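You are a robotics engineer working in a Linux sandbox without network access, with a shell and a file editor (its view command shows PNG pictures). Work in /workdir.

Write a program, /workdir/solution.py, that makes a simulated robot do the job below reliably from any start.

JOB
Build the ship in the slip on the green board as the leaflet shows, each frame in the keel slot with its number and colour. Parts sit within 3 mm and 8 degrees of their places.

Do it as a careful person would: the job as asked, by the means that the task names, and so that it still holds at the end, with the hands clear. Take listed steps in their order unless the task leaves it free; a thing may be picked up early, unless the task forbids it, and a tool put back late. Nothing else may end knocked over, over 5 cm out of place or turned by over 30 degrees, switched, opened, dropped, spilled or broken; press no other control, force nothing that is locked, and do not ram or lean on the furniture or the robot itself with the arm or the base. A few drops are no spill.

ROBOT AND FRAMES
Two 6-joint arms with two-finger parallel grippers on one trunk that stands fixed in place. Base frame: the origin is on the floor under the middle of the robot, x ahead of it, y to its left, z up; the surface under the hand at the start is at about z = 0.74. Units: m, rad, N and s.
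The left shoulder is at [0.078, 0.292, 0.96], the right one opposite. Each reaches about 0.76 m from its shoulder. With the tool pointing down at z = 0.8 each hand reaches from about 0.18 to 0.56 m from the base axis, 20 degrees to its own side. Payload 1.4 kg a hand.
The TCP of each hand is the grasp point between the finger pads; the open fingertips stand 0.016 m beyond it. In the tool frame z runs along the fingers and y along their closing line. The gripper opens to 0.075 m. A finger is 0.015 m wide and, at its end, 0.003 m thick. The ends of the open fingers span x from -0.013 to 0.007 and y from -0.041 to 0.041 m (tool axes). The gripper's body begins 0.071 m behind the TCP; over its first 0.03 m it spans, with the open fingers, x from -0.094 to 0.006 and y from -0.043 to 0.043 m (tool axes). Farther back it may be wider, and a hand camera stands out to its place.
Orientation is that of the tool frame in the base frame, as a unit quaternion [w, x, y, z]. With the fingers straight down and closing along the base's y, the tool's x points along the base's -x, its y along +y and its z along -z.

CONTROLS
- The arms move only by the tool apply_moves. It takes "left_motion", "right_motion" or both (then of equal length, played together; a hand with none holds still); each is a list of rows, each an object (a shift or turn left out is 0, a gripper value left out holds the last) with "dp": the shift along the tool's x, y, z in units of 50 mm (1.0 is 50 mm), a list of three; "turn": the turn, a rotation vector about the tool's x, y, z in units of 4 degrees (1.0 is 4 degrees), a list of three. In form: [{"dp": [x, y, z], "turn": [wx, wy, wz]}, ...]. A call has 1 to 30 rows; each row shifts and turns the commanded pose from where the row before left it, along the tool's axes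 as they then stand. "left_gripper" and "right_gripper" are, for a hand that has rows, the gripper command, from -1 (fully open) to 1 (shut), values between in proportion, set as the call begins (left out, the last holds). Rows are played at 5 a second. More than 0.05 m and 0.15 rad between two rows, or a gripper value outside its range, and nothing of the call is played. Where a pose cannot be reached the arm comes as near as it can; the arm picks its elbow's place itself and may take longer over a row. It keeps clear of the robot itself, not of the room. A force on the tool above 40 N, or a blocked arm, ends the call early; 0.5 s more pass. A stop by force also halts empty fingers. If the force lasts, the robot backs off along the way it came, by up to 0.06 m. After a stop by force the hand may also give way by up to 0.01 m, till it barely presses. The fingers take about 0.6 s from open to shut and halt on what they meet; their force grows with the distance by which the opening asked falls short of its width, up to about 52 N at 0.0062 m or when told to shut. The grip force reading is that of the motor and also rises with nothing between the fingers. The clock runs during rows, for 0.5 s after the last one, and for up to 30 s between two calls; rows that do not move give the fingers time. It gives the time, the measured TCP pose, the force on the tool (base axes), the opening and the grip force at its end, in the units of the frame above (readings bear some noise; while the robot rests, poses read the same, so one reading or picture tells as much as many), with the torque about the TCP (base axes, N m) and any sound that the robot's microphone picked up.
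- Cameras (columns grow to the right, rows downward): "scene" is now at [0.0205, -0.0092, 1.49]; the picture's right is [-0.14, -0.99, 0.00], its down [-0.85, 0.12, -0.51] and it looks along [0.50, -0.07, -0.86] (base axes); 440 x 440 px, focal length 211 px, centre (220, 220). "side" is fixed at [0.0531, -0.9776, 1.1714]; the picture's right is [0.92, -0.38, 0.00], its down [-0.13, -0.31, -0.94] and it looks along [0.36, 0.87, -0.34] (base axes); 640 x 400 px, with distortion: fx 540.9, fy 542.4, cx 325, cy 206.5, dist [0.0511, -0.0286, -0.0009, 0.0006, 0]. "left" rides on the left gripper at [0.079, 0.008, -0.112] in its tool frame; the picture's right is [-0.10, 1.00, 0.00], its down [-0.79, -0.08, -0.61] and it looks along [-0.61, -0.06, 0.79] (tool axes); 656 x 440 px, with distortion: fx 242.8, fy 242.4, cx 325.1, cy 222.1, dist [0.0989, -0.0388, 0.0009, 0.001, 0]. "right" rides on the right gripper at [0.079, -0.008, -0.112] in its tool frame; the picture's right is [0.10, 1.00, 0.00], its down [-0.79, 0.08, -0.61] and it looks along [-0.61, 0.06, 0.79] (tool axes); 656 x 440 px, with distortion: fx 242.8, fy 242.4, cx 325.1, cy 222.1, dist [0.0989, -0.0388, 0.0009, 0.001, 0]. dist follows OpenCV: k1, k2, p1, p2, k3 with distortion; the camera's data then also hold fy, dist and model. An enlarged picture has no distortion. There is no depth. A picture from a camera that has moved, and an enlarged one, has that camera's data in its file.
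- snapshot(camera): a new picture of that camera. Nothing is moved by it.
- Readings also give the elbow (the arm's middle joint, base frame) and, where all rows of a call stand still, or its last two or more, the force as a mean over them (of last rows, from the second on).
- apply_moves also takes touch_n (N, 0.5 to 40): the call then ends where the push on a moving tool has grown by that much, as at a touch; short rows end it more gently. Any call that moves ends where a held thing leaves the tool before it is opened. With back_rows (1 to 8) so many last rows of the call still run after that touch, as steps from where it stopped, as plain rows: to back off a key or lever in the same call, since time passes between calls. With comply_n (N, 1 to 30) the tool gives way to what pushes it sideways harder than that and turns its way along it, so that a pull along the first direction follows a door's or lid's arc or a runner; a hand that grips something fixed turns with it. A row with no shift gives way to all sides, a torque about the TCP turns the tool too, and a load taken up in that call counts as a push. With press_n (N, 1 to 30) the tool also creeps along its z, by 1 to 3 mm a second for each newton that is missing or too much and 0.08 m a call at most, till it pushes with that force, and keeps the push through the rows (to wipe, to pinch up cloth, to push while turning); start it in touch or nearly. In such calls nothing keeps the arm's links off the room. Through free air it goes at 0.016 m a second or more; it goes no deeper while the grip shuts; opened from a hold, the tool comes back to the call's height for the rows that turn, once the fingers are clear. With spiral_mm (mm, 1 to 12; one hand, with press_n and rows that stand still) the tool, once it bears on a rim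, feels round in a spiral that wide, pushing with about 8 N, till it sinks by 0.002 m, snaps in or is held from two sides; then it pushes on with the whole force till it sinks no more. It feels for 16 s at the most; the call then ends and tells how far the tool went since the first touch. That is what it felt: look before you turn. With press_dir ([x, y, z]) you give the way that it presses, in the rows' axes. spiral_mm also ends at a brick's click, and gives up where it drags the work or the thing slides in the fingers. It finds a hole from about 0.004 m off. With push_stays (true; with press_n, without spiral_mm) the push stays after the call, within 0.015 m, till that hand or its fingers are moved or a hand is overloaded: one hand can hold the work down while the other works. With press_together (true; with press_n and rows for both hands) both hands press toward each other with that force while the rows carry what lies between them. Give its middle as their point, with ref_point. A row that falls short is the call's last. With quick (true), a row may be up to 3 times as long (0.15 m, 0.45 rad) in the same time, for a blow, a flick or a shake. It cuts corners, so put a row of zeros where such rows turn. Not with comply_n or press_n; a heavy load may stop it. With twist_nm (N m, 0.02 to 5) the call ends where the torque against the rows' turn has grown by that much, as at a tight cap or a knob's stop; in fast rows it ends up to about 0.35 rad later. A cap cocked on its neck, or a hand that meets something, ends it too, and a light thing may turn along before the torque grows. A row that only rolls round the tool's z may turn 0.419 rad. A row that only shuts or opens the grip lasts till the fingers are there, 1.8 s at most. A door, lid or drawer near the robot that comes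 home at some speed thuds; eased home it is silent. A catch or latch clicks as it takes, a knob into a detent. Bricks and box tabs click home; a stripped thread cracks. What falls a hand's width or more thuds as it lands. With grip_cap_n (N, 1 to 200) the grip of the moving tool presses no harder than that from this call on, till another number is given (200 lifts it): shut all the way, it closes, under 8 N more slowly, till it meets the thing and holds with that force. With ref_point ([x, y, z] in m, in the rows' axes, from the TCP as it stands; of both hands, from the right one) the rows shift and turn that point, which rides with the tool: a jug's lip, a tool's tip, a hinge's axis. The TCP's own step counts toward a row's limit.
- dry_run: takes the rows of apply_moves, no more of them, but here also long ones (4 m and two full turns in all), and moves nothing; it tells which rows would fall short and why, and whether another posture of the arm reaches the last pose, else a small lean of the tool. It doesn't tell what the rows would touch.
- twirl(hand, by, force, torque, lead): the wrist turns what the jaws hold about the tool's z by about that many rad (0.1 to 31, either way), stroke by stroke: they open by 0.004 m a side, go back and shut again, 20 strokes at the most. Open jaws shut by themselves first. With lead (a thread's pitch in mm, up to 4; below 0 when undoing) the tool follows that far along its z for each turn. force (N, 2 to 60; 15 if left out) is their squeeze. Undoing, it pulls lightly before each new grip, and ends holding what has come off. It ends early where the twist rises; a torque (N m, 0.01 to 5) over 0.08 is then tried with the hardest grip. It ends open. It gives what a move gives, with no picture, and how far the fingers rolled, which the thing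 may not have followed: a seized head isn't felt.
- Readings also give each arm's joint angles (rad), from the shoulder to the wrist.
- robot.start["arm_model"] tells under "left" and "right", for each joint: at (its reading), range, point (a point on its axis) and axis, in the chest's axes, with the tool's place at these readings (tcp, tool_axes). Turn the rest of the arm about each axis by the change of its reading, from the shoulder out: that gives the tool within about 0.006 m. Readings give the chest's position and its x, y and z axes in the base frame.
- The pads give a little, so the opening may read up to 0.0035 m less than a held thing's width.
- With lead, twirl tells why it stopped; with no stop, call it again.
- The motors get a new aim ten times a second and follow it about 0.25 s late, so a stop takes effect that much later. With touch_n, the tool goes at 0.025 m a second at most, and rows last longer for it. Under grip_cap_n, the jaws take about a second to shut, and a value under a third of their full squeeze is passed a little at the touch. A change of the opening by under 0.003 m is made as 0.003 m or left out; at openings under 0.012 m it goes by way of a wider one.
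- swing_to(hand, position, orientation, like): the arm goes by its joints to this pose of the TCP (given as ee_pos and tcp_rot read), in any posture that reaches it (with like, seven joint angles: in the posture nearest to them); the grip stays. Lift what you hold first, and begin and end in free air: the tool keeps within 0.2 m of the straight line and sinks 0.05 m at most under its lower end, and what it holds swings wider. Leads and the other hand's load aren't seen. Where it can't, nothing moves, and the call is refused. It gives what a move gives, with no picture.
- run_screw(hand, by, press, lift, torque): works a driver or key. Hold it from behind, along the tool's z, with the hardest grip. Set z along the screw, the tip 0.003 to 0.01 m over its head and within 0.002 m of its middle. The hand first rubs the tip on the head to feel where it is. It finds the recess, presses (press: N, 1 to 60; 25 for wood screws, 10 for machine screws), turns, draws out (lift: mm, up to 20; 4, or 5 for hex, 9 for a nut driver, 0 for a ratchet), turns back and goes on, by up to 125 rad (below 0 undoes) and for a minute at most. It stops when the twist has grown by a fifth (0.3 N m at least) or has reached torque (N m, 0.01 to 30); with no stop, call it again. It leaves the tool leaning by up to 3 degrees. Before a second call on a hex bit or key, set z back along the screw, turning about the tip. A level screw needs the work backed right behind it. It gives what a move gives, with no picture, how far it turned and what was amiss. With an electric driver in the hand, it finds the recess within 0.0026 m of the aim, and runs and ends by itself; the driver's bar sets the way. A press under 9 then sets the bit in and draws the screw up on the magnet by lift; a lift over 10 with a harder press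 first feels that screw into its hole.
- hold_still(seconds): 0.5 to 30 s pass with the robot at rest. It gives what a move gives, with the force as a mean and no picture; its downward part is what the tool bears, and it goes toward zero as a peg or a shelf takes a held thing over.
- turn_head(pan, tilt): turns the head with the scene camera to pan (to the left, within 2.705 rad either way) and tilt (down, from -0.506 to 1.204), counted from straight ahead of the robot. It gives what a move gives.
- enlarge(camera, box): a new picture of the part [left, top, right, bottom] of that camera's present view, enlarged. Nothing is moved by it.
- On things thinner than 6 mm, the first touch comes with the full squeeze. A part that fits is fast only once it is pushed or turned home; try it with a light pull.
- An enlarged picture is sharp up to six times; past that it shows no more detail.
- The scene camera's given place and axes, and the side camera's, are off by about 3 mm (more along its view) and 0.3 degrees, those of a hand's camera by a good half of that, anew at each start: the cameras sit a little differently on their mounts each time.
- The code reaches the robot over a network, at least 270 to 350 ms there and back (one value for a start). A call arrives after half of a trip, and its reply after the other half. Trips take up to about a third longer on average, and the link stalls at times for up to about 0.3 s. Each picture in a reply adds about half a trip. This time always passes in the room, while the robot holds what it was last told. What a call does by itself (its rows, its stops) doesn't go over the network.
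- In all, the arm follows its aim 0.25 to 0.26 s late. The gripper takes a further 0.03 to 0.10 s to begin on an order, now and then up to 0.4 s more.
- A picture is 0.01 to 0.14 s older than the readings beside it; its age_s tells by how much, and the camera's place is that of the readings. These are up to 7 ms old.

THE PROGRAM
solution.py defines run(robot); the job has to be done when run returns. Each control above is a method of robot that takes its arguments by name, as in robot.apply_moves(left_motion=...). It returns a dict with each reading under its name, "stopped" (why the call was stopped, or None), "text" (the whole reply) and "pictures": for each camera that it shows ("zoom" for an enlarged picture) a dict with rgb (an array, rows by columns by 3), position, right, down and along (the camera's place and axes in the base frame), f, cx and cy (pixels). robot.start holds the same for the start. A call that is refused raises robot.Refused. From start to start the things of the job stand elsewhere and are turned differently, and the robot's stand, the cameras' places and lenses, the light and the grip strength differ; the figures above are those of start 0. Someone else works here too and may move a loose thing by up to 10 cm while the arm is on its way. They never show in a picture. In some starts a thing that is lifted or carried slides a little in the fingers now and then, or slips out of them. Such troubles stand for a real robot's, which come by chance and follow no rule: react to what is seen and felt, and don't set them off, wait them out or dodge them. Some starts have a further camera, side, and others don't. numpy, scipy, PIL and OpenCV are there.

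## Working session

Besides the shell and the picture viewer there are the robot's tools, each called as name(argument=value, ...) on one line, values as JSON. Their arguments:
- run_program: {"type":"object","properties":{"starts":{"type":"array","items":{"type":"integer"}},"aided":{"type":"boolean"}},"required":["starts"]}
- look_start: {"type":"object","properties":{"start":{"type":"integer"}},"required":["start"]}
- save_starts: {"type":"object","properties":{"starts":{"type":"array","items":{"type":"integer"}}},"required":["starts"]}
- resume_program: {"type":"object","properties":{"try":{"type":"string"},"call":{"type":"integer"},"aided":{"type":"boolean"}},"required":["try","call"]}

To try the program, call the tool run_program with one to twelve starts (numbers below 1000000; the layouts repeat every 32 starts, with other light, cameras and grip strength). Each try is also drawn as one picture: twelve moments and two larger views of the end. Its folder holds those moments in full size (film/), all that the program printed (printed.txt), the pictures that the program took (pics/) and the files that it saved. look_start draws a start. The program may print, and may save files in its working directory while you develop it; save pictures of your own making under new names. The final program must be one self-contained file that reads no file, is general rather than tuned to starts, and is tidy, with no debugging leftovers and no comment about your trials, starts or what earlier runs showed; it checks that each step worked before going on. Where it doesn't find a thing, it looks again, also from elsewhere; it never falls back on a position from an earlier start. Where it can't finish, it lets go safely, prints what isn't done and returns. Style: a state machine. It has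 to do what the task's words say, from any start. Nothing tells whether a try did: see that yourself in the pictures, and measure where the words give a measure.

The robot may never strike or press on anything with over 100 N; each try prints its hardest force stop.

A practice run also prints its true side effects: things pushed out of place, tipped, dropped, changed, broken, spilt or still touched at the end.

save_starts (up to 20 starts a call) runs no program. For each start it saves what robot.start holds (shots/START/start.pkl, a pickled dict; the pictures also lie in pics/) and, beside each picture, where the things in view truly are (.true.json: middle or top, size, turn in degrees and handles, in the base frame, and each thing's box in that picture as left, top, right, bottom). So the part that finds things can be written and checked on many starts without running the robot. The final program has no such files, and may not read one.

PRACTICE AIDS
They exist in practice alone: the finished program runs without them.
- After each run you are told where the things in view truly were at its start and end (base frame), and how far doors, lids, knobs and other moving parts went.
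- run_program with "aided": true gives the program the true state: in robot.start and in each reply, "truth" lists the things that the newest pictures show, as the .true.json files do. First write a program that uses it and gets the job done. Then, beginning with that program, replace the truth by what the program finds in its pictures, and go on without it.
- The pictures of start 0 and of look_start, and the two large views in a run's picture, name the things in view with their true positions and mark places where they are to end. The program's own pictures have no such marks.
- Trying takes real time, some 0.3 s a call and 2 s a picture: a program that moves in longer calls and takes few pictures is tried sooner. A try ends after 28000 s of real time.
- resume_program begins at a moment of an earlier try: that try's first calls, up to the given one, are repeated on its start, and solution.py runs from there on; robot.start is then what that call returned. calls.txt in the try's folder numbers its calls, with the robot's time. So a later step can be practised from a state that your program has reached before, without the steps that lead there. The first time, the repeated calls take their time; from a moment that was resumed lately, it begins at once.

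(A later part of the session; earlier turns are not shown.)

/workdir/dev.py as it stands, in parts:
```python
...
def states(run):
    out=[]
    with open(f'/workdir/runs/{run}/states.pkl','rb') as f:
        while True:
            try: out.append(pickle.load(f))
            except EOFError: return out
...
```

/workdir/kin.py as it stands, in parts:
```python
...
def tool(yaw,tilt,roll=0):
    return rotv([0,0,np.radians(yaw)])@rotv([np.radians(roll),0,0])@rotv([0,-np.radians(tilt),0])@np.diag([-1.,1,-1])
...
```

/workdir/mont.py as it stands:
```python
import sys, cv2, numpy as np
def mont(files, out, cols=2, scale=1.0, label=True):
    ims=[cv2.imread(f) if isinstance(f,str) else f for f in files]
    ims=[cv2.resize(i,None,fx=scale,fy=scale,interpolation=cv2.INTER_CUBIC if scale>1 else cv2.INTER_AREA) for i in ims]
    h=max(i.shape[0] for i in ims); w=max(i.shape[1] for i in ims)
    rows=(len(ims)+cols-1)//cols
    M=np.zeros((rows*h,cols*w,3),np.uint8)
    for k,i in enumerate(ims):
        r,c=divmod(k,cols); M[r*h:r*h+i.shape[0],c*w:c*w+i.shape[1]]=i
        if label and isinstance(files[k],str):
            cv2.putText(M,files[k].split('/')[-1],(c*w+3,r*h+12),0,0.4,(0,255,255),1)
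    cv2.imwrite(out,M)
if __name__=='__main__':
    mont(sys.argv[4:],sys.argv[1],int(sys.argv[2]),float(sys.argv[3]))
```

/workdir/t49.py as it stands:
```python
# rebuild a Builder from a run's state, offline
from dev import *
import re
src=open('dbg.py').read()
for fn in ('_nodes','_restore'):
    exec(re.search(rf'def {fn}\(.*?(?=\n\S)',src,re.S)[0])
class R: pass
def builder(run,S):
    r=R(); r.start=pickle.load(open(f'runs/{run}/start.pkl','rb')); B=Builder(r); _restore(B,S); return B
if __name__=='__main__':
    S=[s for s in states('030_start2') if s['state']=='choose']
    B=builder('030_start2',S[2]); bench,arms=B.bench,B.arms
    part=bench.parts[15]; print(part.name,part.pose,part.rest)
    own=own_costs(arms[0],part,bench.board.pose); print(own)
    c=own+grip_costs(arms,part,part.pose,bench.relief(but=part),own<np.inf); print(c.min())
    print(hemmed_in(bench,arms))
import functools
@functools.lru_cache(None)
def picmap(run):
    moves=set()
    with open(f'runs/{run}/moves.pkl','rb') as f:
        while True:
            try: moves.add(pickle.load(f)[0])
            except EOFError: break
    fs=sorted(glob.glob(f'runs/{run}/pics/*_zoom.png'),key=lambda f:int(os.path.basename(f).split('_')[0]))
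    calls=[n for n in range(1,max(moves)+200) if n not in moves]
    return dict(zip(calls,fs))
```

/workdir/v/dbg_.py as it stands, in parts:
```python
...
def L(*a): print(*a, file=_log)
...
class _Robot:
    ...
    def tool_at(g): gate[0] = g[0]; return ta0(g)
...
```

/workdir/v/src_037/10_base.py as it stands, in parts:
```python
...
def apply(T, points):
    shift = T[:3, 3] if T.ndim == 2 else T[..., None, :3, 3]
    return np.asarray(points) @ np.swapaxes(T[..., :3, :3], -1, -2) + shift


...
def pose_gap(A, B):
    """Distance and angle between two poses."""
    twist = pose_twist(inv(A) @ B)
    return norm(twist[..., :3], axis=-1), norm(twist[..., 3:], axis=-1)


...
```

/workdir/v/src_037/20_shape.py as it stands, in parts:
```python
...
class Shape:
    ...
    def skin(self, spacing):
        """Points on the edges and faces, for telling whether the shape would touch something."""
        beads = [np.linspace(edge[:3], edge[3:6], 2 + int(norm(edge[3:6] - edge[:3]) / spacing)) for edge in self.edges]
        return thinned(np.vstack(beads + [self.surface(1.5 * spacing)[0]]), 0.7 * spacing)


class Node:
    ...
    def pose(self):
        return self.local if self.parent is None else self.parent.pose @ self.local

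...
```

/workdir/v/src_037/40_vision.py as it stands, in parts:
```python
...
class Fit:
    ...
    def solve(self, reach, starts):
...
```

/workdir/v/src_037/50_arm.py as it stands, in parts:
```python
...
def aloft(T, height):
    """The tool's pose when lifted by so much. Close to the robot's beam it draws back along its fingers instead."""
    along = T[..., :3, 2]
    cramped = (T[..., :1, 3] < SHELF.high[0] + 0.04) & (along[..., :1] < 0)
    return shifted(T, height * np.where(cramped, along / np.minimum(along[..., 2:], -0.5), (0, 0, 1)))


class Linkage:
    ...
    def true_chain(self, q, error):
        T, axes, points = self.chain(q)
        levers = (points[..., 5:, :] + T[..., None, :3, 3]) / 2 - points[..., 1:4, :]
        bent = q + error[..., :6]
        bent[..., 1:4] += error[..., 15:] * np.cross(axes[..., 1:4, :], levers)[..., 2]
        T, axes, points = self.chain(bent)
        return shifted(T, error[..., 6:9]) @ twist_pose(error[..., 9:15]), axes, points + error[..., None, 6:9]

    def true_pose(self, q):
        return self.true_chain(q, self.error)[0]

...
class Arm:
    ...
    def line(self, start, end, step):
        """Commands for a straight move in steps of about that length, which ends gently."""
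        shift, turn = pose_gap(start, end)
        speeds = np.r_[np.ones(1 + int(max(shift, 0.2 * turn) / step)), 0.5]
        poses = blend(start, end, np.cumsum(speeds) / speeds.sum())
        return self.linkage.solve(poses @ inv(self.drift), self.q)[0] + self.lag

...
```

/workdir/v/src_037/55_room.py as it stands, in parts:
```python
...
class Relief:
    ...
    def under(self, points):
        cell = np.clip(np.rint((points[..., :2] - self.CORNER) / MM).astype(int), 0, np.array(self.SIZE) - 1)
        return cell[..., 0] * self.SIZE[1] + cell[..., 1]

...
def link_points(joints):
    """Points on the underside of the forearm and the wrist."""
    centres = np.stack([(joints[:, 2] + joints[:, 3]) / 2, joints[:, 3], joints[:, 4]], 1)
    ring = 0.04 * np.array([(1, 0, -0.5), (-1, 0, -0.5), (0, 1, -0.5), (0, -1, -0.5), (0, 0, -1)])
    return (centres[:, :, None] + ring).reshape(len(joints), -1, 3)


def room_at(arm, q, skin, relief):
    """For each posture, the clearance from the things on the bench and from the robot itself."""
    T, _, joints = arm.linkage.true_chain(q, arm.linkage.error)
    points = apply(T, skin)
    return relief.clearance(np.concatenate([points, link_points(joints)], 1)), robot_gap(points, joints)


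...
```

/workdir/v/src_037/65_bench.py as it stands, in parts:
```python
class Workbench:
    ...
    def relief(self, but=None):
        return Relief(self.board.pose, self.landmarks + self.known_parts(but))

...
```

```bash
cd /workdir && cat src/50_arm.py && sed -n 578,596p runs/037_start98/calls.txt | cut -c1-200
```

```text
# ----------------------------------------------------------------------------- arms

def reading_pose(reply, hand):
    w, x, y, z = reply[hand + "_tcp_rot"]
    return pose(reply[hand + "_ee_pos"], Rotation.from_quat([x, y, z, w]).as_matrix())


def aloft(T, height):
    """The tool's pose when lifted by so much. Close to the robot's beam it draws back along its fingers instead."""
    along = T[..., :3, 2]
    cramped = (T[..., :1, 3] < SHELF.high[0] + 0.04) & (along[..., :1] < 0)
    return shifted(T, height * np.where(cramped, along / np.minimum(along[..., 2:], -0.5), (0, 0, 1)))


class Linkage:
    """One arm's joints, and how its true pose differs from what the motors read.

    The difference is learnt from the pictures: an offset for each joint, a shift of the whole arm,
    a twist of the tool, and the sag of three joints.
    """
    JOINTS = [0, 1, 3, 4, 5, 6]
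    LEAST_BEND = 0.4                        # keeps the elbow from straightening out
    DOUBT = np.r_[np.array([1, 1.5, 1.5, 4, 3, 4]) * DEG, [0.03] * 3, [0.003] * 3, [0.4 * DEG] * 3, 0.02, 0.04, 0.06]
    SCATTER = np.diag(np.r_[[0.001] * 3, [0.25 * DEG] * 3] ** 2)

    def __init__(self, start, hand):
        model = start["arm_model"][hand]
        chest = pose(start["chest position"], square_up(np.array(start["chest axes"]).T))
        self.zero = np.array(model["at"])[self.JOINTS]
        self.low, self.high = np.array(model["range"])[self.JOINTS].T
        self.low[2] = max(self.low[2], self.LEAST_BEND)
        self.points = apply(chest, np.array(model["point"])[self.JOINTS])
        self.axes = unit(np.array(model["axis"])[self.JOINTS]) @ chest[:3, :3].T
        self.tool = chest @ pose(model["tcp"], square_up(np.array(model["tool_axes"]).T))
        self.cross = skew(self.axes)
        self.error, self.doubt = np.zeros(len(self.DOUBT)), np.diag(self.DOUBT ** 2)
        self.learn(self.zero, self.tool, np.diag([0.009 ** 2] * 3 + [1.0] * 3))

    def chain(self, q):
        """The tool's pose, and each joint's axis and a point on it."""
        angle = (q - self.zero)[..., None, None]
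        turns = np.eye(3) + np.sin(angle) * self.cross + (1 - np.cos(angle)) * (self.cross @ self.cross)
        links = pose(self.points - (turns @ self.points[..., None])[..., 0], turns)
        frames = np.stack(list(itertools.accumulate(np.moveaxis(links, -3, 0), np.matmul)), -3)
        axes = (frames[..., :3, :3] @ self.axes[..., None])[..., 0]
        points = (frames[..., :3, :3] @ self.points[..., None])[..., 0] + frames[..., :3, 3]
        return frames[..., 5, :, :] @ self.tool, axes, points

    def read_pose(self, q):
        return self.chain(q)[0]

    def true_chain(self, q, error):
        T, axes, points = self.chain(q)
        levers = (points[..., 5:, :] + T[..., None, :3, 3]) / 2 - points[..., 1:4, :]
        bent = q + error[..., :6]
        bent[..., 1:4] += error[..., 15:] * np.cross(axes[..., 1:4, :], levers)[..., 2]
        T, axes, points = self.chain(bent)
        return shifted(T, error[..., 6:9]) @ twist_pose(error[..., 9:15]), axes, points + error[..., None, 6:9]

    def true_pose(self, q):
        return self.true_chain(q, self.error)[0]

    def sensitivity(self, q):
        nudged = self.true_chain(q, self.error + 1e-5 * np.eye(len(self.error)))[0]
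        return pose_twist(inv(self.true_pose(q)) @ nudged).T / 1e-5

    def pose_doubt(self, q):
        slope = self.sensitivity(q)
        return slope @ self.doubt @ slope.T + self.SCATTER

    def learn(self, q, seen, covariance):
        slope = self.sensitivity(q)
        gain = self.doubt @ slope.T @ inv(slope @ self.doubt @ slope.T + covariance + self.SCATTER)
        self.error = self.error + gain @ pose_twist(inv(self.true_pose(q)) @ seen)
        self.doubt = self.doubt - gain @ slope @ self.doubt + np.diag((0.004 * self.DOUBT) ** 2)

    def seeds(self, goals):
        """Postures to start from, with the elbow up and the wrist unflipped."""
        way = goals[:, :3, 3] - 0.15 * goals[:, :3, 2] - 0.044 * goals[:, :3, 0] - self.points[0]
        q = np.tile([0, 0.4, 1.6, 0.9, np.pi / 2, 0], (len(goals), 1))
        q[:, 0] = np.arctan2(way[:, 1], way[:, 0]) * self.axes[0, 2]
        twist = inv(self.read_pose(q)) @ goals
        roll = np.arctan2(twist[:, 1, 0] - twist[:, 0, 1], twist[:, 0, 0] + twist[:, 1, 1])
        q[:, 5] = np.clip(roll * (self.axes[5] @ self.tool[:3, 2]), self.low[5], self.high[5])
        return q

    def solve(self, goals, seeds=None, true=True):
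        """For a stack of tool poses, the joint readings that come nearest, and which of them get there."""
        q = self.seeds(goals) if seeds is None else np.array(np.broadcast_to(seeds, (len(goals), 6)))
        weight, size, active = np.array([1, 1, 1, 0.2, 0.2, 0.2]), np.full(len(q), np.inf), np.arange(len(q))
        for step in range(30):
            T, axes, points = self.true_chain(q[active], self.error) if true else self.chain(q[active])
            miss = weight * np.c_[(goals[active] - T)[:, :3, 3], rot_vector((goals[active] @ inv(T))[:, :3, :3])]
            last, size[active] = size[active], norm(miss, axis=1)
            going = (size[active] > 2e-5) & ((step < 6) | (size[active] < 0.95 * last))
            active, miss = active[going], miss[going]
            if not len(active):
                break
            slope = np.concatenate([np.cross(axes, T[:, None, :3, 3] - points), axes], 2)[going] * weight
            damping = (1e-5 + 0.1 * size[active, None, None] ** 2) * np.eye(6)
            change = np.linalg.solve(slope @ slope.swapaxes(1, 2) + damping, slope @ miss[..., None])[..., 0]
            change /= np.maximum(1, 2 * np.abs(change).max(1, keepdims=True))
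            q[active] = np.clip(q[active] + change, self.low, self.high)
        return q, size < 2e-4


class Arm:
    """One arm with its hand and camera: where it is, and the calls that move it."""
    FULL_OPENING = 0.075
    ROW_UNITS = np.repeat([0.05, 4 * DEG], 3)
    ROW_GRAIN = np.repeat([0.0001, 0.01 * DEG], 3)          # the robot plays rows in whole multiples of these
    WIND_UP = np.array([1, 0, 0, 0, 1, 1]) * 0.6 * DEG      # takes up the slack in the joints that bear no weight
    CREEP = 0.0015                          # the length of a row in slow moves

    def __init__(self, robot, hand):
        self.robot, self.hand, self.side = robot, hand, 1 if hand == "left" else -1
        self.linkage = Linkage(robot.start, hand)
        self.tool = Node(pose())
        mount = inv(reading_pose(robot.start, hand)) @ camera_pose(robot.start["pictures"][hand])
        self.camera = Node(mount, self.tool)
        self.fingers = [Body(finger_shape(side), pose(), self.tool) for side in (1, -1)]
        self.finger_skins = [np.vstack([fine[fine[:, 2] > -0.01], finger.shape.skin(0.008)])
                             for finger in self.fingers for fine in [finger.shape.skin(0.003)]]
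        self.palm_skin = palm_shape().skin(0.013)
        self.drift = pose()                 # what the last picture showed beyond the linkage's model
        self.fresh = True                   # no picture has been taken since the last long move
        self.lag = np.zeros(6)              # how far the soft joints trail the command as the hand comes down
        self.command = None
        self.parked = self.calibrated = False
        self.read(robot.start)

    def read(self, reply):
        seed = np.array(reply[self.hand + "_joint angles"])[Linkage.JOINTS]
        self.q = self.linkage.solve(reading_pose(reply, self.hand)[None], seed, true=False)[0][0]
        self.width = reply[self.hand + "_grip_width"]
        self.tool.local = self.linkage.true_pose(self.q) @ self.drift
        for finger, side in zip(self.fingers, (1, -1)):
            finger.local = pose((0, side * self.width / 2, 0))

    def doubt(self):
        """The leeway of the tool's pose before a picture is fitted."""
        if self.fresh:
            return 1.3 * np.linalg.cholesky(self.linkage.pose_doubt(self.q))
        return leeway(0.0008, 0.25 * DEG)

    def trust(self, covariance):
        """Takes over the tool's pose as a picture has just shown it."""
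        if self.fresh:
            self.linkage.learn(self.q, self.tool.local, covariance)
        self.drift, self.fresh = inv(self.linkage.true_pose(self.q)) @ self.tool.local, False

    def park_pose(self):
        return pose((0.14, self.side * 0.6, 0.99), tool_turn(self.side * 75 * DEG, 15 * DEG))

    def skin(self, width):
        spread = [skin + (0, side * width / 2, 0) for skin, side in zip(self.finger_skins, (1, -1))]
        return np.vstack(spread + [self.palm_skin])

    def view(self, points=None):
        return zoomed(self.robot, self.hand, self.camera, points, 0.3)

    def swing(self, T):
        """Goes to a pose by the robot's own means, after which its command is known exactly."""
        x, y, z, w = Rotation.from_matrix(T[:3, :3]).as_quat()
        reply = self.robot.swing_to(hand=self.hand, position=T[:3, 3].tolist(), orientation=[w, x, y, z])
        self.command, self.drift, self.fresh = T, pose(), True
        self.read(reply)

    def play(self, joints, opening=None):
        """One row for each of the postures; with an opening, the fingers are set as the rows begin."""
        self.parked = False
        for first in range(0, len(joints), 30):
            rows, command = [], self.command
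            for T in self.linkage.read_pose(joints[first:first + 30]):
                step = np.rint(pose_twist(inv(command) @ T) / self.ROW_GRAIN) * self.ROW_GRAIN
                command = command @ twist_pose(step)
                shift, turn = (step / self.ROW_UNITS).reshape(2, 3).tolist()
                rows.append({"dp": shift, "turn": turn})
            call = {self.hand + "_motion": rows}
            if opening is not None:
                call[self.hand + "_gripper"] = float(1 - 2 * min(opening / self.FULL_OPENING, 1))
            reply = self.robot.apply_moves(**call)
            self.command = command
            self.read(reply)
            if reply["stopped"]:
                self.command = reading_pose(reply, self.hand)
                raise Trouble(f"the {self.hand} arm was stopped: {reply['stopped']}")

    def aim(self):
        return self.linkage.solve(self.command[None], self.q, true=False)[0][0]

    def follow(self, postures, pace=1.0, opening=None):
        """Goes through postures that lie close together, starting and ending gently."""
        postures = np.vstack([self.aim(), postures])
        poses = self.linkage.read_pose(postures)
        shift, turn = pose_gap(poses[:-1], poses[1:])
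        way = np.r_[0, np.cumsum(np.maximum(shift / 0.042, turn / 0.12) + 1e-9)] / pace
        speeds = np.ones(int(way[-1]) + 3)
        speeds[[0, -2, -1]] = 0.45, 0.55, 0.2
        marks = np.cumsum(speeds) / speeds.sum() * way[-1]
        self.play(np.stack([np.interp(marks, way, joint) for joint in postures.T], 1), opening)

    def aimed_pose(self):
        return self.linkage.true_pose(self.aim() - self.lag) @ self.drift

    def line(self, start, end, step):
        """Commands for a straight move in steps of about that length, which ends gently."""
        shift, turn = pose_gap(start, end)
        speeds = np.r_[np.ones(1 + int(max(shift, 0.2 * turn) / step)), 0.5]
        poses = blend(start, end, np.cumsum(speeds) / speeds.sum())
        return self.linkage.solve(poses @ inv(self.drift), self.q)[0] + self.lag

    def glide(self, T, step):
        self.play(self.line(self.aimed_pose(), T, step))

    def eased(self):
        """Commands that take off the load with which the hand leans on whatever it touches."""
        return self.line(self.aimed_pose(), self.tool.pose, self.CREEP)

    def lift(self, height):
        self.play(np.vstack([self.eased(), self.line(self.tool.pose, aloft(self.tool.pose, height), 0.008)]))

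    def descend(self, top, T):
        """Comes slowly down from one pose to another, always in the same way, so that the joints trail alike."""
        start = self.tool.pose
        rise = top[2, 3] - start[2, 3]
        corner = aloft(start, rise) if rise > 0 else aloft(top, -rise)
        up = np.vstack([self.eased(), self.line(start, corner, 0.006), self.line(corner, top, 0.006)])
        down = self.line(top, T, self.CREEP)
        wound = np.r_[np.linspace(0, 1, len(up)) ** 3, np.maximum(1 - np.arange(1, len(down) + 1) / min(len(down), 8), 0)]
        self.play(np.vstack([up, down]) + wound[:, None] * self.WIND_UP)

    def lower(self, T):
        """Comes down to a pose in free air, and learns how far the joints trail."""
        self.descend(aloft(T, 0.012), T)
        trail = self.aim() - self.q - self.lag
        if np.abs(trail).max() < 1.5 * DEG:
            self.lag += 0.3 * trail

    def travel(self, path, pace, opening=None):
        """A long move, after which nothing that the last picture showed holds any more."""
        self.drift, self.fresh = pose(), True
        self.follow(path[1:] + self.lag, pace, opening)

    def inward(self):
        """The level direction from the tool to the shoulder. An upward force bends the arm the other way."""
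        return unit((self.linkage.points[0] - self.tool.pose[:3, 3]) * (1, 1, 0))

    def set_fingers(self, opening):
        self.play(np.tile(self.aim(), (4, 1)), opening)


578 1316.9 s apply_moves
579 1317.2 s enlarge
580 1317.7 s enlarge
581 1327.6 s apply_moves
582 1327.9 s enlarge
583 1329.2 s enlarge
584 1339.0 s apply_moves
585 1345.9 s apply_moves
586 1348.3 s apply_moves
587 1348.7 s enlarge
588 1349.8 s enlarge
589 1359.6 s apply_moves
590 1362.2 s apply_moves
591 1362.6 s enlarge
592 1363.8 s enlarge
593 1370.4 s apply_moves
594 1372.6 s apply_moves
595 1381.0 s apply_moves
596 1382.0 s apply_moves
```

```bash
cd /workdir && cat src/55_room.py; python3 mont.py v/m98.png 3 0.65 runs/037_start98/f24[7-9].jpg runs/037_start98/f25[0-5].jpg
```

```text
# ----------------------------------------------------------------------------- room to move

class Relief:
    """The height of everything on the bench, grown by a row of margins, and the robot's own beam."""
    MARGINS = np.array([0, 1, 2, 3, 5, 8, 12, 18])
    CORNER, SIZE = np.array([-0.1, -0.9]), (950, 1700)      # the cells are 1 mm wide; heights are in 0.1 mm

    def __init__(self, board, bodies):
        x, y = np.ogrid[:self.SIZE[0], :self.SIZE[1]]
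        x, y = x + (self.CORNER[0] - board[0, 3]) / MM, y + (self.CORNER[1] - board[1, 3]) / MM
        leaflet = np.minimum(1.6 * (x - 150), 270) * (x > 162) * (np.abs(y) < 260)
        clutter = 50.0 * ((y < -590) | (y > 495))
        heights = (10 * (np.maximum(leaflet, clutter) + board[2, 3] / MM - BOARD_THICK)).astype(np.int16)
        tops = []
        for body in bodies:
            T, shape = body.pose, body.hull
            for k in np.flatnonzero(shape.normals @ T[2, :3] > 0.15):
                points = apply(T, shape.points[shape.first[k]:shape.first[k + 1]])
                loops = np.split((points[:, :2] - self.CORNER) / MM, shape.cuts[k])
                tops.append((10 * points[:, 2].max() / MM, loops))
        drawn = np.zeros(self.SIZE, np.int16)
        for height, loops in sorted(tops, key=lambda top: top[0]):
            cv2.fillPoly(drawn, [np.rint(8 * loop[:, ::-1]).astype(np.int32) for loop in loops], height, shift=3)
        layers = [np.maximum(heights, drawn)]
        for grow in np.diff(self.MARGINS).tolist():
            disc = cv2.getStructuringElement(cv2.MORPH_ELLIPSE, (2 * grow + 1, 2 * grow + 1))
            layers.append(cv2.dilate(layers[-1], disc) + 10 * grow)
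        self.layers = cv2.merge(layers).reshape(-1, len(layers))

    def under(self, points):
        cell = np.clip(np.rint((points[..., :2] - self.CORNER) / MM).astype(int), 0, np.array(self.SIZE) - 1)
        return cell[..., 0] * self.SIZE[1] + cell[..., 1]

    def clearance(self, points):
        """For each set of points, the largest of the margins that it keeps, or -1, in mm."""
        over = (10 / MM * points[..., 2:]).astype(np.int16) > self.layers[self.under(points)]
        return np.r_[-1, self.MARGINS][over.all(-2).sum(-1)]

    def settled(self, part, poses, count):
        """Lets the part down from each pose and tips it until its middle is lowest, judged by so many points."""
        skin, middle = RNG.permutation(part.skin)[:count], part.surface.mean(0, keepdims=True)
        for first in (0.01, 0.003):
            points, centres = apply(poses, skin), apply(poses, middle)
            sunk = self.layers[self.under(points), 0] * (MM / 10) - points[..., 2]
            arms = (points - centres)[..., :2]
            gain = inv(3 * arms.swapaxes(1, 2) @ arms / len(skin) + 0.02 ** 2 * np.eye(2))
            slope = np.zeros((len(poses), 2, 1))
            for soft in np.geomspace(first, first / 20, 8):
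                left = sunk - (arms @ slope)[..., 0]
                share = np.exp((left - left.max(1, keepdims=True)) / soft)
                slope += soft * gain @ arms.swapaxes(1, 2) @ (share / share.sum(1, keepdims=True))[..., None]
            turn = np.c_[slope[:, 1], -slope[:, 0], np.zeros(len(poses))]
            poses = raised(turned_about(centres[:, 0], turn) @ poses, (sunk - (arms @ slope)[..., 0]).max(1))
        return poses


def robot_gap(points, joints):
    """For each set of points, how far it keeps from the beam and from the arm's own upper links, in mm."""
    beam = norm(np.maximum(np.maximum(SHELF.low - points, points - SHELF.high), 0), axis=-1)
    shoulder, upper = joints[..., 1:2, :], joints[..., 2:3, :] - joints[..., 1:2, :]
    share = np.clip(np.sum((points - shoulder) * upper, -1) / np.sum(upper ** 2, -1), -0.3, 1)
    link = norm(points - shoulder - share[..., None] * upper, axis=-1) - 0.045
    return np.minimum(beam, link).min(-1) / MM


def link_points(joints):
    """Points on the underside of the forearm and the wrist."""
    centres = np.stack([(joints[:, 2] + joints[:, 3]) / 2, joints[:, 3], joints[:, 4]], 1)
    ring = 0.04 * np.array([(1, 0, -0.5), (-1, 0, -0.5), (0, 1, -0.5), (0, -1, -0.5), (0, 0, -1)])
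    return (centres[:, :, None] + ring).reshape(len(joints), -1, 3)


def room_at(arm, q, skin, relief):
    """For each posture, the clearance from the things on the bench and from the robot itself."""
    T, _, joints = arm.linkage.true_chain(q, arm.linkage.error)
    points = apply(T, skin)
    return relief.clearance(np.concatenate([points, link_points(joints)], 1)), robot_gap(points, joints)


def strain(linkage, q):
    """How awkward each posture is: near full stretch, near a joint's stop, or with two wrist axes nearly in line."""
    joints = linkage.chain(q)[2]
    stretch = norm(joints[:, 3] - joints[:, 1], axis=1)
    spare = np.minimum(q - linkage.low, linkage.high - q).min(1)
    excess = [(stretch - 0.46) / 0.03, (stretch - 0.502) / 0.004, (0.25 - spare) / 0.1, (0.8 - np.sin(q[:, 4])) / 0.1]
    return np.where((stretch > 0.513) | (spare < 0.06), np.inf, np.sum(np.maximum(excess, 0) ** 2, 0))


def find_path(arm, goal, skin, relief):
    """Postures from the present one to `goal` that keep clear: straight, or lifted and bowed aside."""
    linkage, ends = arm.linkage, np.array([arm.q, goal])
    poses = linkage.true_pose(ends)
    tops = np.r_[np.arange(poses[:, 2, 3].min(), 1.06, 0.015), RNG.uniform(poses[:, 2, 3].min(), 1.06, 150)]
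    shifts = RNG.normal(0, 0.05, (len(tops), 2, 3)) * (np.arange(len(tops)) >= len(tops) - 150)[:, None, None]
    shifts[..., 2] = np.maximum(tops[:, None] - poses[:, 2, 3], 0)
    vias = linkage.solve(shifted(poses, shifts).reshape(-1, 4, 4), np.tile(ends, (len(tops), 1)))[0].reshape(-1, 2, 6)
    routes = np.concatenate([np.tile(ends[:1], (len(tops), 1, 1)), vias, np.tile(ends[1:], (len(tops), 1, 1))], 1)
    lengths = 0.5 * np.abs(np.diff(routes, axis=1)).max(2)
    end_room = room_at(arm, ends, skin, relief)
    for margin, robot_margin in ((18, 30), (12, 20), (5, 10)):
        for index in np.argsort(lengths.sum(1) + norm(shifts[..., :2], axis=2).sum(1)):
            way = np.r_[0, np.cumsum(lengths[index] + 1e-9)]
            marks = np.linspace(0, way[-1], 3 + int(way[-1] / 0.012))
            path = np.stack([np.interp(marks, way, joint) for joint in routes[index].T], 1)
            slack = np.maximum(np.c_[marks, way[-1] - marks] - 0.02, 0) * 150 - 2
            needs = [np.minimum((room + slack).min(1), most) for room, most in zip(end_room, (margin, robot_margin))]
            if all((room >= need[sample]).all() for sample in (slice(2, None, 5), slice(None))
                   for room, need in zip(room_at(arm, path[sample], skin, relief), needs)):
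                return path
    raise Trouble(f"there is no clear way for the {arm.hand} arm")
```

View /workdir/v/m98.png

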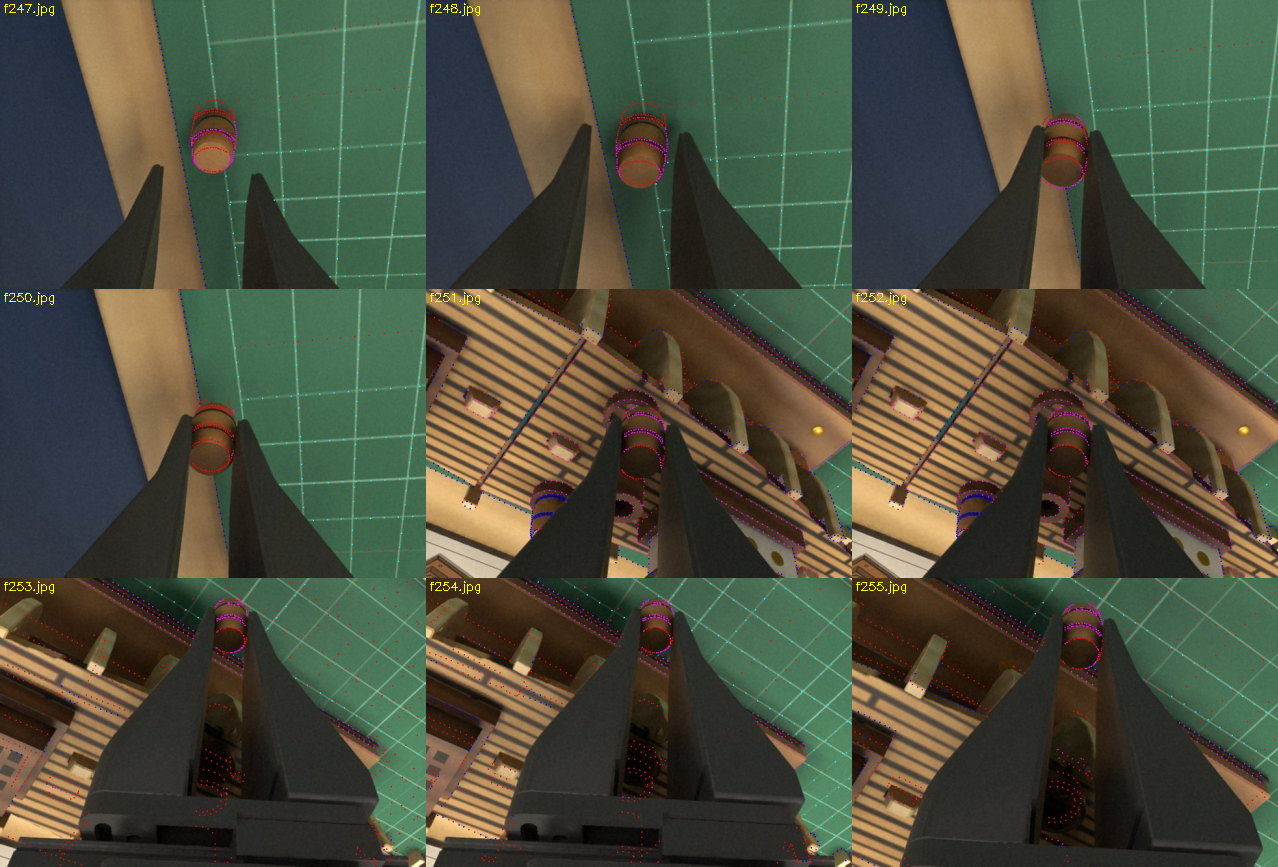

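```bash
cd /workdir && cat > v/t71.py <<'EOF'
import sys; sys.path.insert(0,'.')
from t49 import *
np.set_printoptions(precision=2,suppress=True,linewidth=170)
run='037_start98'
S=[s for s in states(run) if s['state']=='line_up' and s['calls']==580] if 'calls' in states(run)[0] else None
print(states(run)[0].keys())
S=[s for s in states(run) if s['state']=='line_up']
for s in S:
    B=builder(run,s)
    if B.part.name=='near cask' and B.plan.place.host is B.part.host: break
arm=B.arm
T=B.tool_at(B.plan.place.gates[0])
print('now',arm.tool.pose[:3,3],arm.tool.pose[:3,2],'goal',T[:3,3],T[:3,2])
print('q',arm.q,'low',arm.linkage.low,'high',arm.linkage.high)
q,ok=arm.linkage.solve(T[None],arm.q); print(q,ok,pose_gap(arm.linkage.true_pose(q[0]),T))
top=aloft(T,0.012)
for a,b in ((arm.tool.pose,top),(top,T)):
    Q=arm.line(a,b,0.006)
    P=arm.linkage.true_pose(Q-arm.lag)@arm.drift
    print(np.c_[Q,1000*P[:,:3,3]])
print('anchor tilt',np.degrees(pose_gap(B.anchor,inv(B.plan.grip))[1]))
# the 120 case
run='037_start120'
s=[s for s in states(run) if s['state']=='work_in'][0]
B=builder(run,s); arm=B.arm
rel=B.bench.relief(but=B.part)
for gate in ((6,6),(0,0)):
    T=B.tool_at(gate); q=arm.linkage.solve(T[None],arm.q)[0]
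    sk=arm.skin(arm.width); P=apply(T,sk)
    h=P[:,2]*1000-rel.layers[rel.under(P),0]/10
    i=np.argsort(h)[:3]; print(gate,room_at(arm,q,sk,rel),h[i],sk[i]*1000,P[i]*1000, T[:3,2])
    _,_,j=arm.linkage.true_chain(q,arm.linkage.error); L=link_points(j)[0]; print((L[:,2]*1000-rel.layers[rel.under(L),0]/10), j[0]*1000)
EOF
python3 v/t71.py; python3 mont.py v/m120.png 3 0.65 runs/037_start120/f02[0467].jpg runs/037_start120/film/*0[2-3]*.png 2>&1 | tail -1; ls runs/037_start120/film | head -20
```

```text
dict_keys(['calls', 'state', 'nodes', 'head', 'parts', 'arms', 'arm', 'part', 'anchor', 'aim', 'fetched', 'uninspected', 'plan'])
now [ 0.48 -0.06  0.86] [ 0.11  0.05 -0.99] goal [ 0.49 -0.06  0.86] [ 0.02 -0.   -1.  ]
q [ 0.51  1.16  0.47  1.41  1.59 -0.02] low [-2.58 -1.54  0.4  -1.54  0.03 -2.06] high [3.02 2.06 3.05 1.54 3.11 2.06]
[[ 0.51  1.46  0.4   1.54  1.6  -0.03]] [False] (np.float64(0.12680629917530942), np.float64(0.25550243619731944))
[[  0.51   1.26   0.4    1.52   1.59  -0.03 460.91 -73.35 839.68]
 [  0.51   1.32   0.4    1.53   1.59  -0.03 452.69 -78.67 815.05]
 [  0.51   1.4    0.4    1.53   1.59  -0.03 441.58 -85.56 779.93]
 [  0.51   1.45   0.4    1.53   1.59  -0.03 434.2  -90.36 760.26]
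 [  0.51   1.45   0.4    1.53   1.59  -0.03 433.86 -90.89 759.1 ]]
[[  0.51   1.46   0.4    1.53   1.59  -0.03 433.06 -91.33 757.18]
 [  0.51   1.46   0.4    1.53   1.59  -0.03 432.27 -91.77 755.35]
 [  0.51   1.47   0.4    1.53   1.59  -0.03 431.53 -92.18 753.62]
 [  0.51   1.47   0.4    1.53   1.59  -0.03 431.27 -92.32 753.01]]
anchor tilt 18.45943889825916
(6, 6) (array([-1]), array([136.29])) [-2.8  -2.16 -1.52] [[-90.   28.3 -48. ]
 [-90.   21.9 -48. ]
 [-90.   15.5 -48. ]] [[355.69 184.43 742.2 ]
 [361.15 181.15 742.84]
 [366.6  177.86 743.48]] [-0.28 -0.61 -0.75]
[277.31 231.01 267.31 277.31 211.01 171.05 171.05 171.05 171.05 151.05  92.37  92.37  92.37  92.37  72.37] [[  74.29  300.41  917.81]
 [  93.64  295.08  958.71]
 [ 270.58  246.52 1148.56]
 [ 401.66  210.49  936.05]
 [ 429.55  202.89  857.37]
 [ 382.1   191.78  836.44]]
(0, 0) (array([-1]), array([136.41])) [-8.8  -8.16 -7.52] [[-90.   28.3 -48. ]
 [-90.   21.9 -48. ]
 [-90.   15.5 -48. ]] [[355.69 184.43 736.2 ]
 [361.15 181.15 736.84]
 [366.6  177.86 737.48]] [-0.28 -0.61 -0.75]
[272.47 226.17 262.47 272.47 206.17 165.05 165.05 165.05 165.05 145.05  86.37  86.37  86.37  86.37  66.37] [[  74.29  300.41  917.81]
 [  93.64  295.08  958.71]
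 [ 274.17  245.53 1144.89]
 [ 401.67  210.49  930.05]
 [ 429.55  202.88  851.37]
 [ 382.1   191.78  830.44]]
00_0s.png
01_69s.png
02_120s.png
03_185s.png
04_301s.png
05_426s.png
06_536s.png
07_748s.png
08_1027s.png
09_1274s.png
10_1495s.png
11_1698s.png
```

```bash
cd /workdir && sed -n '44,66p' runs/037_start98/log.txt | cut -c1-220; cat t68.py; grep -n "def resting_leeway" -A14 src/65_bench.py
```

```text
   f016 v1 tool[-0.4  0.4  0.3][-0.1  0.  -0.1] st 0.69/273 | far cask 0.95/195 [1.  0.8 0.1][ 0. -0.  0.]
[53 t=125 real=231 cpu=44] choose far cask
   plan near cask right cost 35.6 spot [ 0.   3.8 10. ] lean -50 to board/slip [-190.  -246.9    1.8]
[53 t=125 real=310 cpu=106] approach near cask
   f017 v2 tool[ 0.   0.1 -0.5][ 0.1 -0.4 -0.1] st 0.80/409 | near cask 0.64/172 [-0.3 -0.8 -1.2][-0.2  1.2 -0. ]
[56 t=160 real=340 cpu=107] grasp near cask
   f018 v1 tool[ 0.6 -0.2 -0.3][-0.1  0.2 -0.1] st 0.84/150 | near cask 0.64/150 [-0.2  0.7  1.7][-0.2 -0.2  0. ]
   f019 v1 tool[ 0.3 -0.4 -0.7][ 0.1 -0.2 -0.2] st 0.86/60 | near cask 0.59/115 [ 0.2 -0.5  0.1][-3.1  0.3  0. ]
   f020 v1 tool[ 0.3 -0.1 -0.7][ 0.1 -0.2 -0.1] st 0.88/61 | near cask 0.59/109 [ 0.4 -0.6  0.7][-4.3 -0.5 -0. ]
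[61 t=171 real=354 cpu=108] carry near cask
   f021 v2 tool[ 0.2  0.2 -0.3][-0.1  0.  -0. ] st 0.75/637 | near cask 0.83/117 [ 0.  -0.3 -0.1][-1.4 -0.1 -0. ]
   f022 v1 tool[ 0.3 -0.  -1.4][-0.1  0.1 -0. ] st 0.69/94 | near cask 0.83/116 [ 0.1 -0.3 -0.1][-1.4 -0.2 -0. ]
[65 t=180 real=370 cpu=109] line_up near cask
   f023 v1 tool[-1.3 -0.4  0.1][-0.2  0.1 -0. ] st 0.69/96 | near cask 0.78/114 [-0.  -0.1 -0. ][-0.3  0.   0. ]
      gate 6 f023 [-0.2  1.5  5.1] r[-0.3  0.1  0.1] aim [-1.   0.1] d [-0.4 -0.1  0.1] F [-0.7  1.2  0.8] w 12.4
   f024 v1 tool[ 0.4  0.1 -0.1][-0.1  0.1 -0.1] st 0.68/97 | near cask 0.76/109 [ 0. -0.  0.][-0.1  0.   0. ]
      gate 6 f024 [-1.5 -0.2  6.1] r[ 0.2  0.2 -0.1] aim [-1.   0.1] d [0.2 0.  0.2] F [ 0.1 -0.3  0.6] w 12.4
[69 t=192 real=386 cpu=110] work_in near cask
   f025 v1 tool[ 0.1 -0.1 -0.9][ 0.1  0.1 -0.3] st 0.70/97 | near cask 0.75/117 [ 0.   0.1 -0. ][ 0.2 -0.   0. ]
      gate -2 f025 [-1.6 -0.2  1.9] r[0.2 0.2 0.2] aim [-1.   0.1] d [-1.1  0.8 -3.1] F [-0.3  1.2  5.3] w 12.4
   f026 v1 tool[-0.  -0.1 -0.3][-0.   0.1 -0.1] st 0.67/96 | near cask 0.76/118 [-0.   0.1  0. ][0.3 0.1 0. ]
      gate -2 f026 [-1.6 -0.3  2.1] r[-0.6  0.4  0.4] aim [-1.   0.1] d [-3.   0.8 -4.8] F [-1.2  0.9  5.4] w 12.4
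   f027 v1 tool[ 0.2 -0.1 -0.2][-0.1  0.1 -0.1] st 0.67/95 | near cask 0.75/119 [ 0.   0.  -0.1][ 0.1 -0.  -0. ]
# replay the check state on recorded pictures
from t49 import *
class Fake:
    def __init__(s,start,files): s.start,s.files=start,list(files)
    def enlarge(s,**k):
        if not s.files: raise Trouble('no picture')
        return {'pictures':{'zoom':loadpic(s.files.pop(0))}}
name=sys.argv[1]; lift=float(sys.argv[2])*MM
for r in sorted(sum((glob.glob(f'runs/{p}') for p in sys.argv[3:]),[])):
    run=os.path.basename(r)
    if not os.path.exists(r+'/states.pkl'): continue
    SS=states(run); pm=picmap(run)
    for a,b in zip(SS,SS[1:]):
        if a['state']=='check' and a['part']==name and a['plan'][4][0]!='board':
            B=builder(run,a); fake=Fake(B.robot.start,[pm[n] for n in range(a['calls']+1,b['calls']+1) if n in pm])
            for arm in B.arms: arm.robot=fake
            if lift: B.plan=B.plan._replace(place=B.plan.place._replace(local=raised(B.plan.place.local,-lift))); B.part.seat=B.plan.place.local
            sup=[]; l0=B.look
            def look(views,subj,reach=0): f=l0(views,subj,reach); sup.append(round(f.support([B.part],views)[0],2)); globals()['d']=(B.part.local-B.plan.place.local)[:3,3]/MM; return f
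            B.look=look
            try: out=B.check().__name__
            except Trouble as e: out=str(e)
            print(run,a['calls'],'was',b['state'],'now',out,np.array(sup),d,flush=True)
79:    def resting_leeway(self, part, shift, turn):
80-        """How a part on the board may be off; one that is astray or lies over the board's edge may also be tilted."""
81-        if part.astray:
82-            spans = norm((part.shape.high - part.shape.low) * (1 - np.eye(3)), axis=1)
83-            return part.leeway(shift, np.clip(2 * shift / spans, 1 * DEG, 8 * DEG), part.shape.middle)
84-        outside = over_edge(apply(part.local, part.shape.corners))
85-        tilt = 0.3 * DEG + (outside.min() < 0.002 < outside.max() + 0.004) * min(0.005 / part.size, 7 * DEG)
86-        pivot = part.shape.middle
87-        if part.kind.stands and not part.rest:
88-            tilt, pivot = 1.2 * DEG, np.zeros(3)
89-        sink = 0.0002 + 0.0015 * (outside.max() > -0.002)
90-        return part.leeway((shift, shift, sink), (tilt, tilt, turn), pivot, part.pose[:3, :3].T)
91-
92-    def guesses(self, part, evidence, area, fallen):
93-        """Yields lots of poses that the part may have, with their odds: in a stand or its seat, upright, on a side."""
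```

```bash
cd /workdir && sed -n '67,76p' runs/037_start98/log.txt | cut -c1-220; python3 mont.py v/m98.png 3 0.65 runs/037_start98/f02[78].jpg runs/037_start98/f247.jpg; sed -n 92,157p src/65_bench.py
```

```text
      gate -2 f027 [-1.4 -0.7  2. ] r[-1.6 -0.2  0.5] aim [-1.   0.1] d [-4.3  0.9 -7.6] F [-1.   2.5  6.9] w 12.4
[75 t=199 real=401 cpu=111] release near cask
[78 t=206 real=409 cpu=111] check near cask
   f028 v1 tool[-0.3 -0.6 -0.3][-0.1 -0.  -0. ] st 0.71/119 | near cask 0.49/123 [-0.6  3.2 -1. ][0.2 1.1 0. ]
[79 t=206 real=411 cpu=111] choose near cask
   plan keel right cost 2.7 spot [ 0.  0. 49.] lean 21 to board/slip [ 0.  0. 14.]
[79 t=206 real=413 cpu=112] approach keel
   f029 v2 tool[-0.1 -0.3 -0.4][-0.1  0.1  0.1] st 0.81/757 | keel 0.78/115 [-0.5  0.9  0. ][0.3 0.4 0.1]
[82 t=212 real=422 cpu=114] grasp keel
   f030 v1 tool[-0.1  0.3  0.1][-0.1  0.  -0.1] st 0.78/332 | cam 0.74/49 [-0.3  0.1  0. ][ 0.  0. -0.] | keel 0.78/126 [ 0.  -0.3  0.1][ 0.   0.  -0.1]
    def guesses(self, part, evidence, area, fallen):
        """Yields lots of poses that the part may have, with their odds: in a stand or its seat, upright, on a side."""
        if part.kind.stands:
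            poses = self.board.pose @ standing(np.c_[part.kind.stands, np.zeros(len(part.kind.stands))] * MM)
            taken = [other.pose[:3, 3] for other in self.known_parts(but=part)]
            poses = [T for T in poses if all(norm(T[:3, 3] - place) > 0.01 for place in taken)]
            yield 1.35, sorted(poses, key=lambda T: -evidence.score(part, T[None], 2000)[0])[:2]
        if part.astray:
            yield 1.2, [part.host.pose @ part.seat]
        relief = self.relief(but=part) if part.astray and fallen else None
        for index, rest in enumerate(part.rests if fallen else part.rests[:not part.kind.stands]):
            def lay(places, count):
                poses = self.board.pose @ standing(places) @ rest
                return relief.settled(part, poses, count) if relief else poses
            yield 1 - 0.15 * bool(index), evidence.likely_poses(part, lay, 1 if index else part.kind.turns, *area)

    def find(self, part, area=WHOLE, doubtful=True):
        """Looks in the newest view for a better place for a loose part. A doubtful or fallen find counts only if asked."""
        bodies, known = self.bodies(but=part), (part.merit, part.pose)
        evidences = [Evidence(view, bodies) for view in self.views]
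        if part.found and evidences[-1].shows(part):
            known = self.verify(part, part.pose, evidences, bodies)
        results = [known]
        for odds, poses in self.guesses(part, evidences[-1], area, doubtful):
            results += [(odds * merit, T) for merit, T in (self.verify(part, T, evidences, bodies) for T in poses)]
            if max(merit for merit, _ in results) >= SURE:
                break
        best = max(results, key=lambda result: result[0])
        part.merit, T = best if best[0] >= (DOUBTFUL if doubtful else SURE) else known
        if part.kind is CASK and T[0, 2] > 0.5:         # its ends are alike, and the near one is easier to take
            T = T @ turned_about(part.shape.middle, (0, np.pi, 0))
        part.put(T, self.board)
        rays = np.array([unit(part.middle - e.view.camera.pose[:3, 3]) for e in evidences if e.shows(part)])
        if part.stubby and (rays @ rays.T > 0.87).all():    # from one side, it looks alike upright and lying
            part.merit = min(part.merit, 0.99 * SURE)
        if part.astray:
            rested = self.relief(but=part).settled(part, T[None], 2000)[0]
            if norm(apply(rested, part.shape.corners) - apply(T, part.shape.corners), axis=1).max() < 0.004:
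                part.put(rested, self.board)

    def verify(self, part, T, evidences, bodies):
        """Fits the part's edges, from a guessed pose, to all views that show it; gives the fit's merit and the pose."""
        part.put(T, self.board)
        evidences = [evidence for evidence in evidences if evidence.shows(part)][-4:]
        pieces = [evidence.view.around(apply(T, part.shape.corners), 40).keep(evidence.view.extras) for evidence in evidences]
        shift = np.clip(part.size / 25, 0.002, 0.006)
        free = {piece.camera: leeway(0.0006, 0) for piece in pieces[:-1]}
        free[part] = self.resting_leeway(part, shift, np.clip(0.004 / part.size, 3 * DEG, 10 * DEG))
        fit = Fit(pieces, bodies + [part], [part], free, [3 * shift, 0.003, 0.002], 30)
        support, score = fit.support()[0], max([0.1] + [e.score(part, part.pose[None], 2000)[0] for e in evidences])
        witnesses = sum(fit.support(views=[piece])[0] > 0.66 for piece in pieces)
        twins = [other for other in self.known_parts(but=part) if other.kind is part.kind]
        credible = support > (0.42 if score > 0.1 else 0.7) and all(norm(part.middle - twin.middle) > 0.008 for twin in twins)
        return credible * (support + score + 0.2 * max(witnesses - 1, 0)), part.pose

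    def survey(self, view):
        """Looks in the view for all parts that are not yet found for sure, the large ones first."""
        self.views = [view]
        for doubtful in (False, True):
            for part in sorted(self.parts, key=lambda part: (not part.kind.stands, -part.size)):
                if part.merit < SURE and not part.seated:
                    self.find(part, doubtful=doubtful)
        for part in self.parts:
            last = apply(inv(self.board.pose), part.middle)[:2]
            patches = [(spot, self.PATCH) for spot in sorted(self.PATCHES, key=lambda spot: norm(spot - last))]
            part.unsearched = [(last, np.full(2, 0.5 * part.size + 0.02))] * (part.found or part.astray) + patches
```

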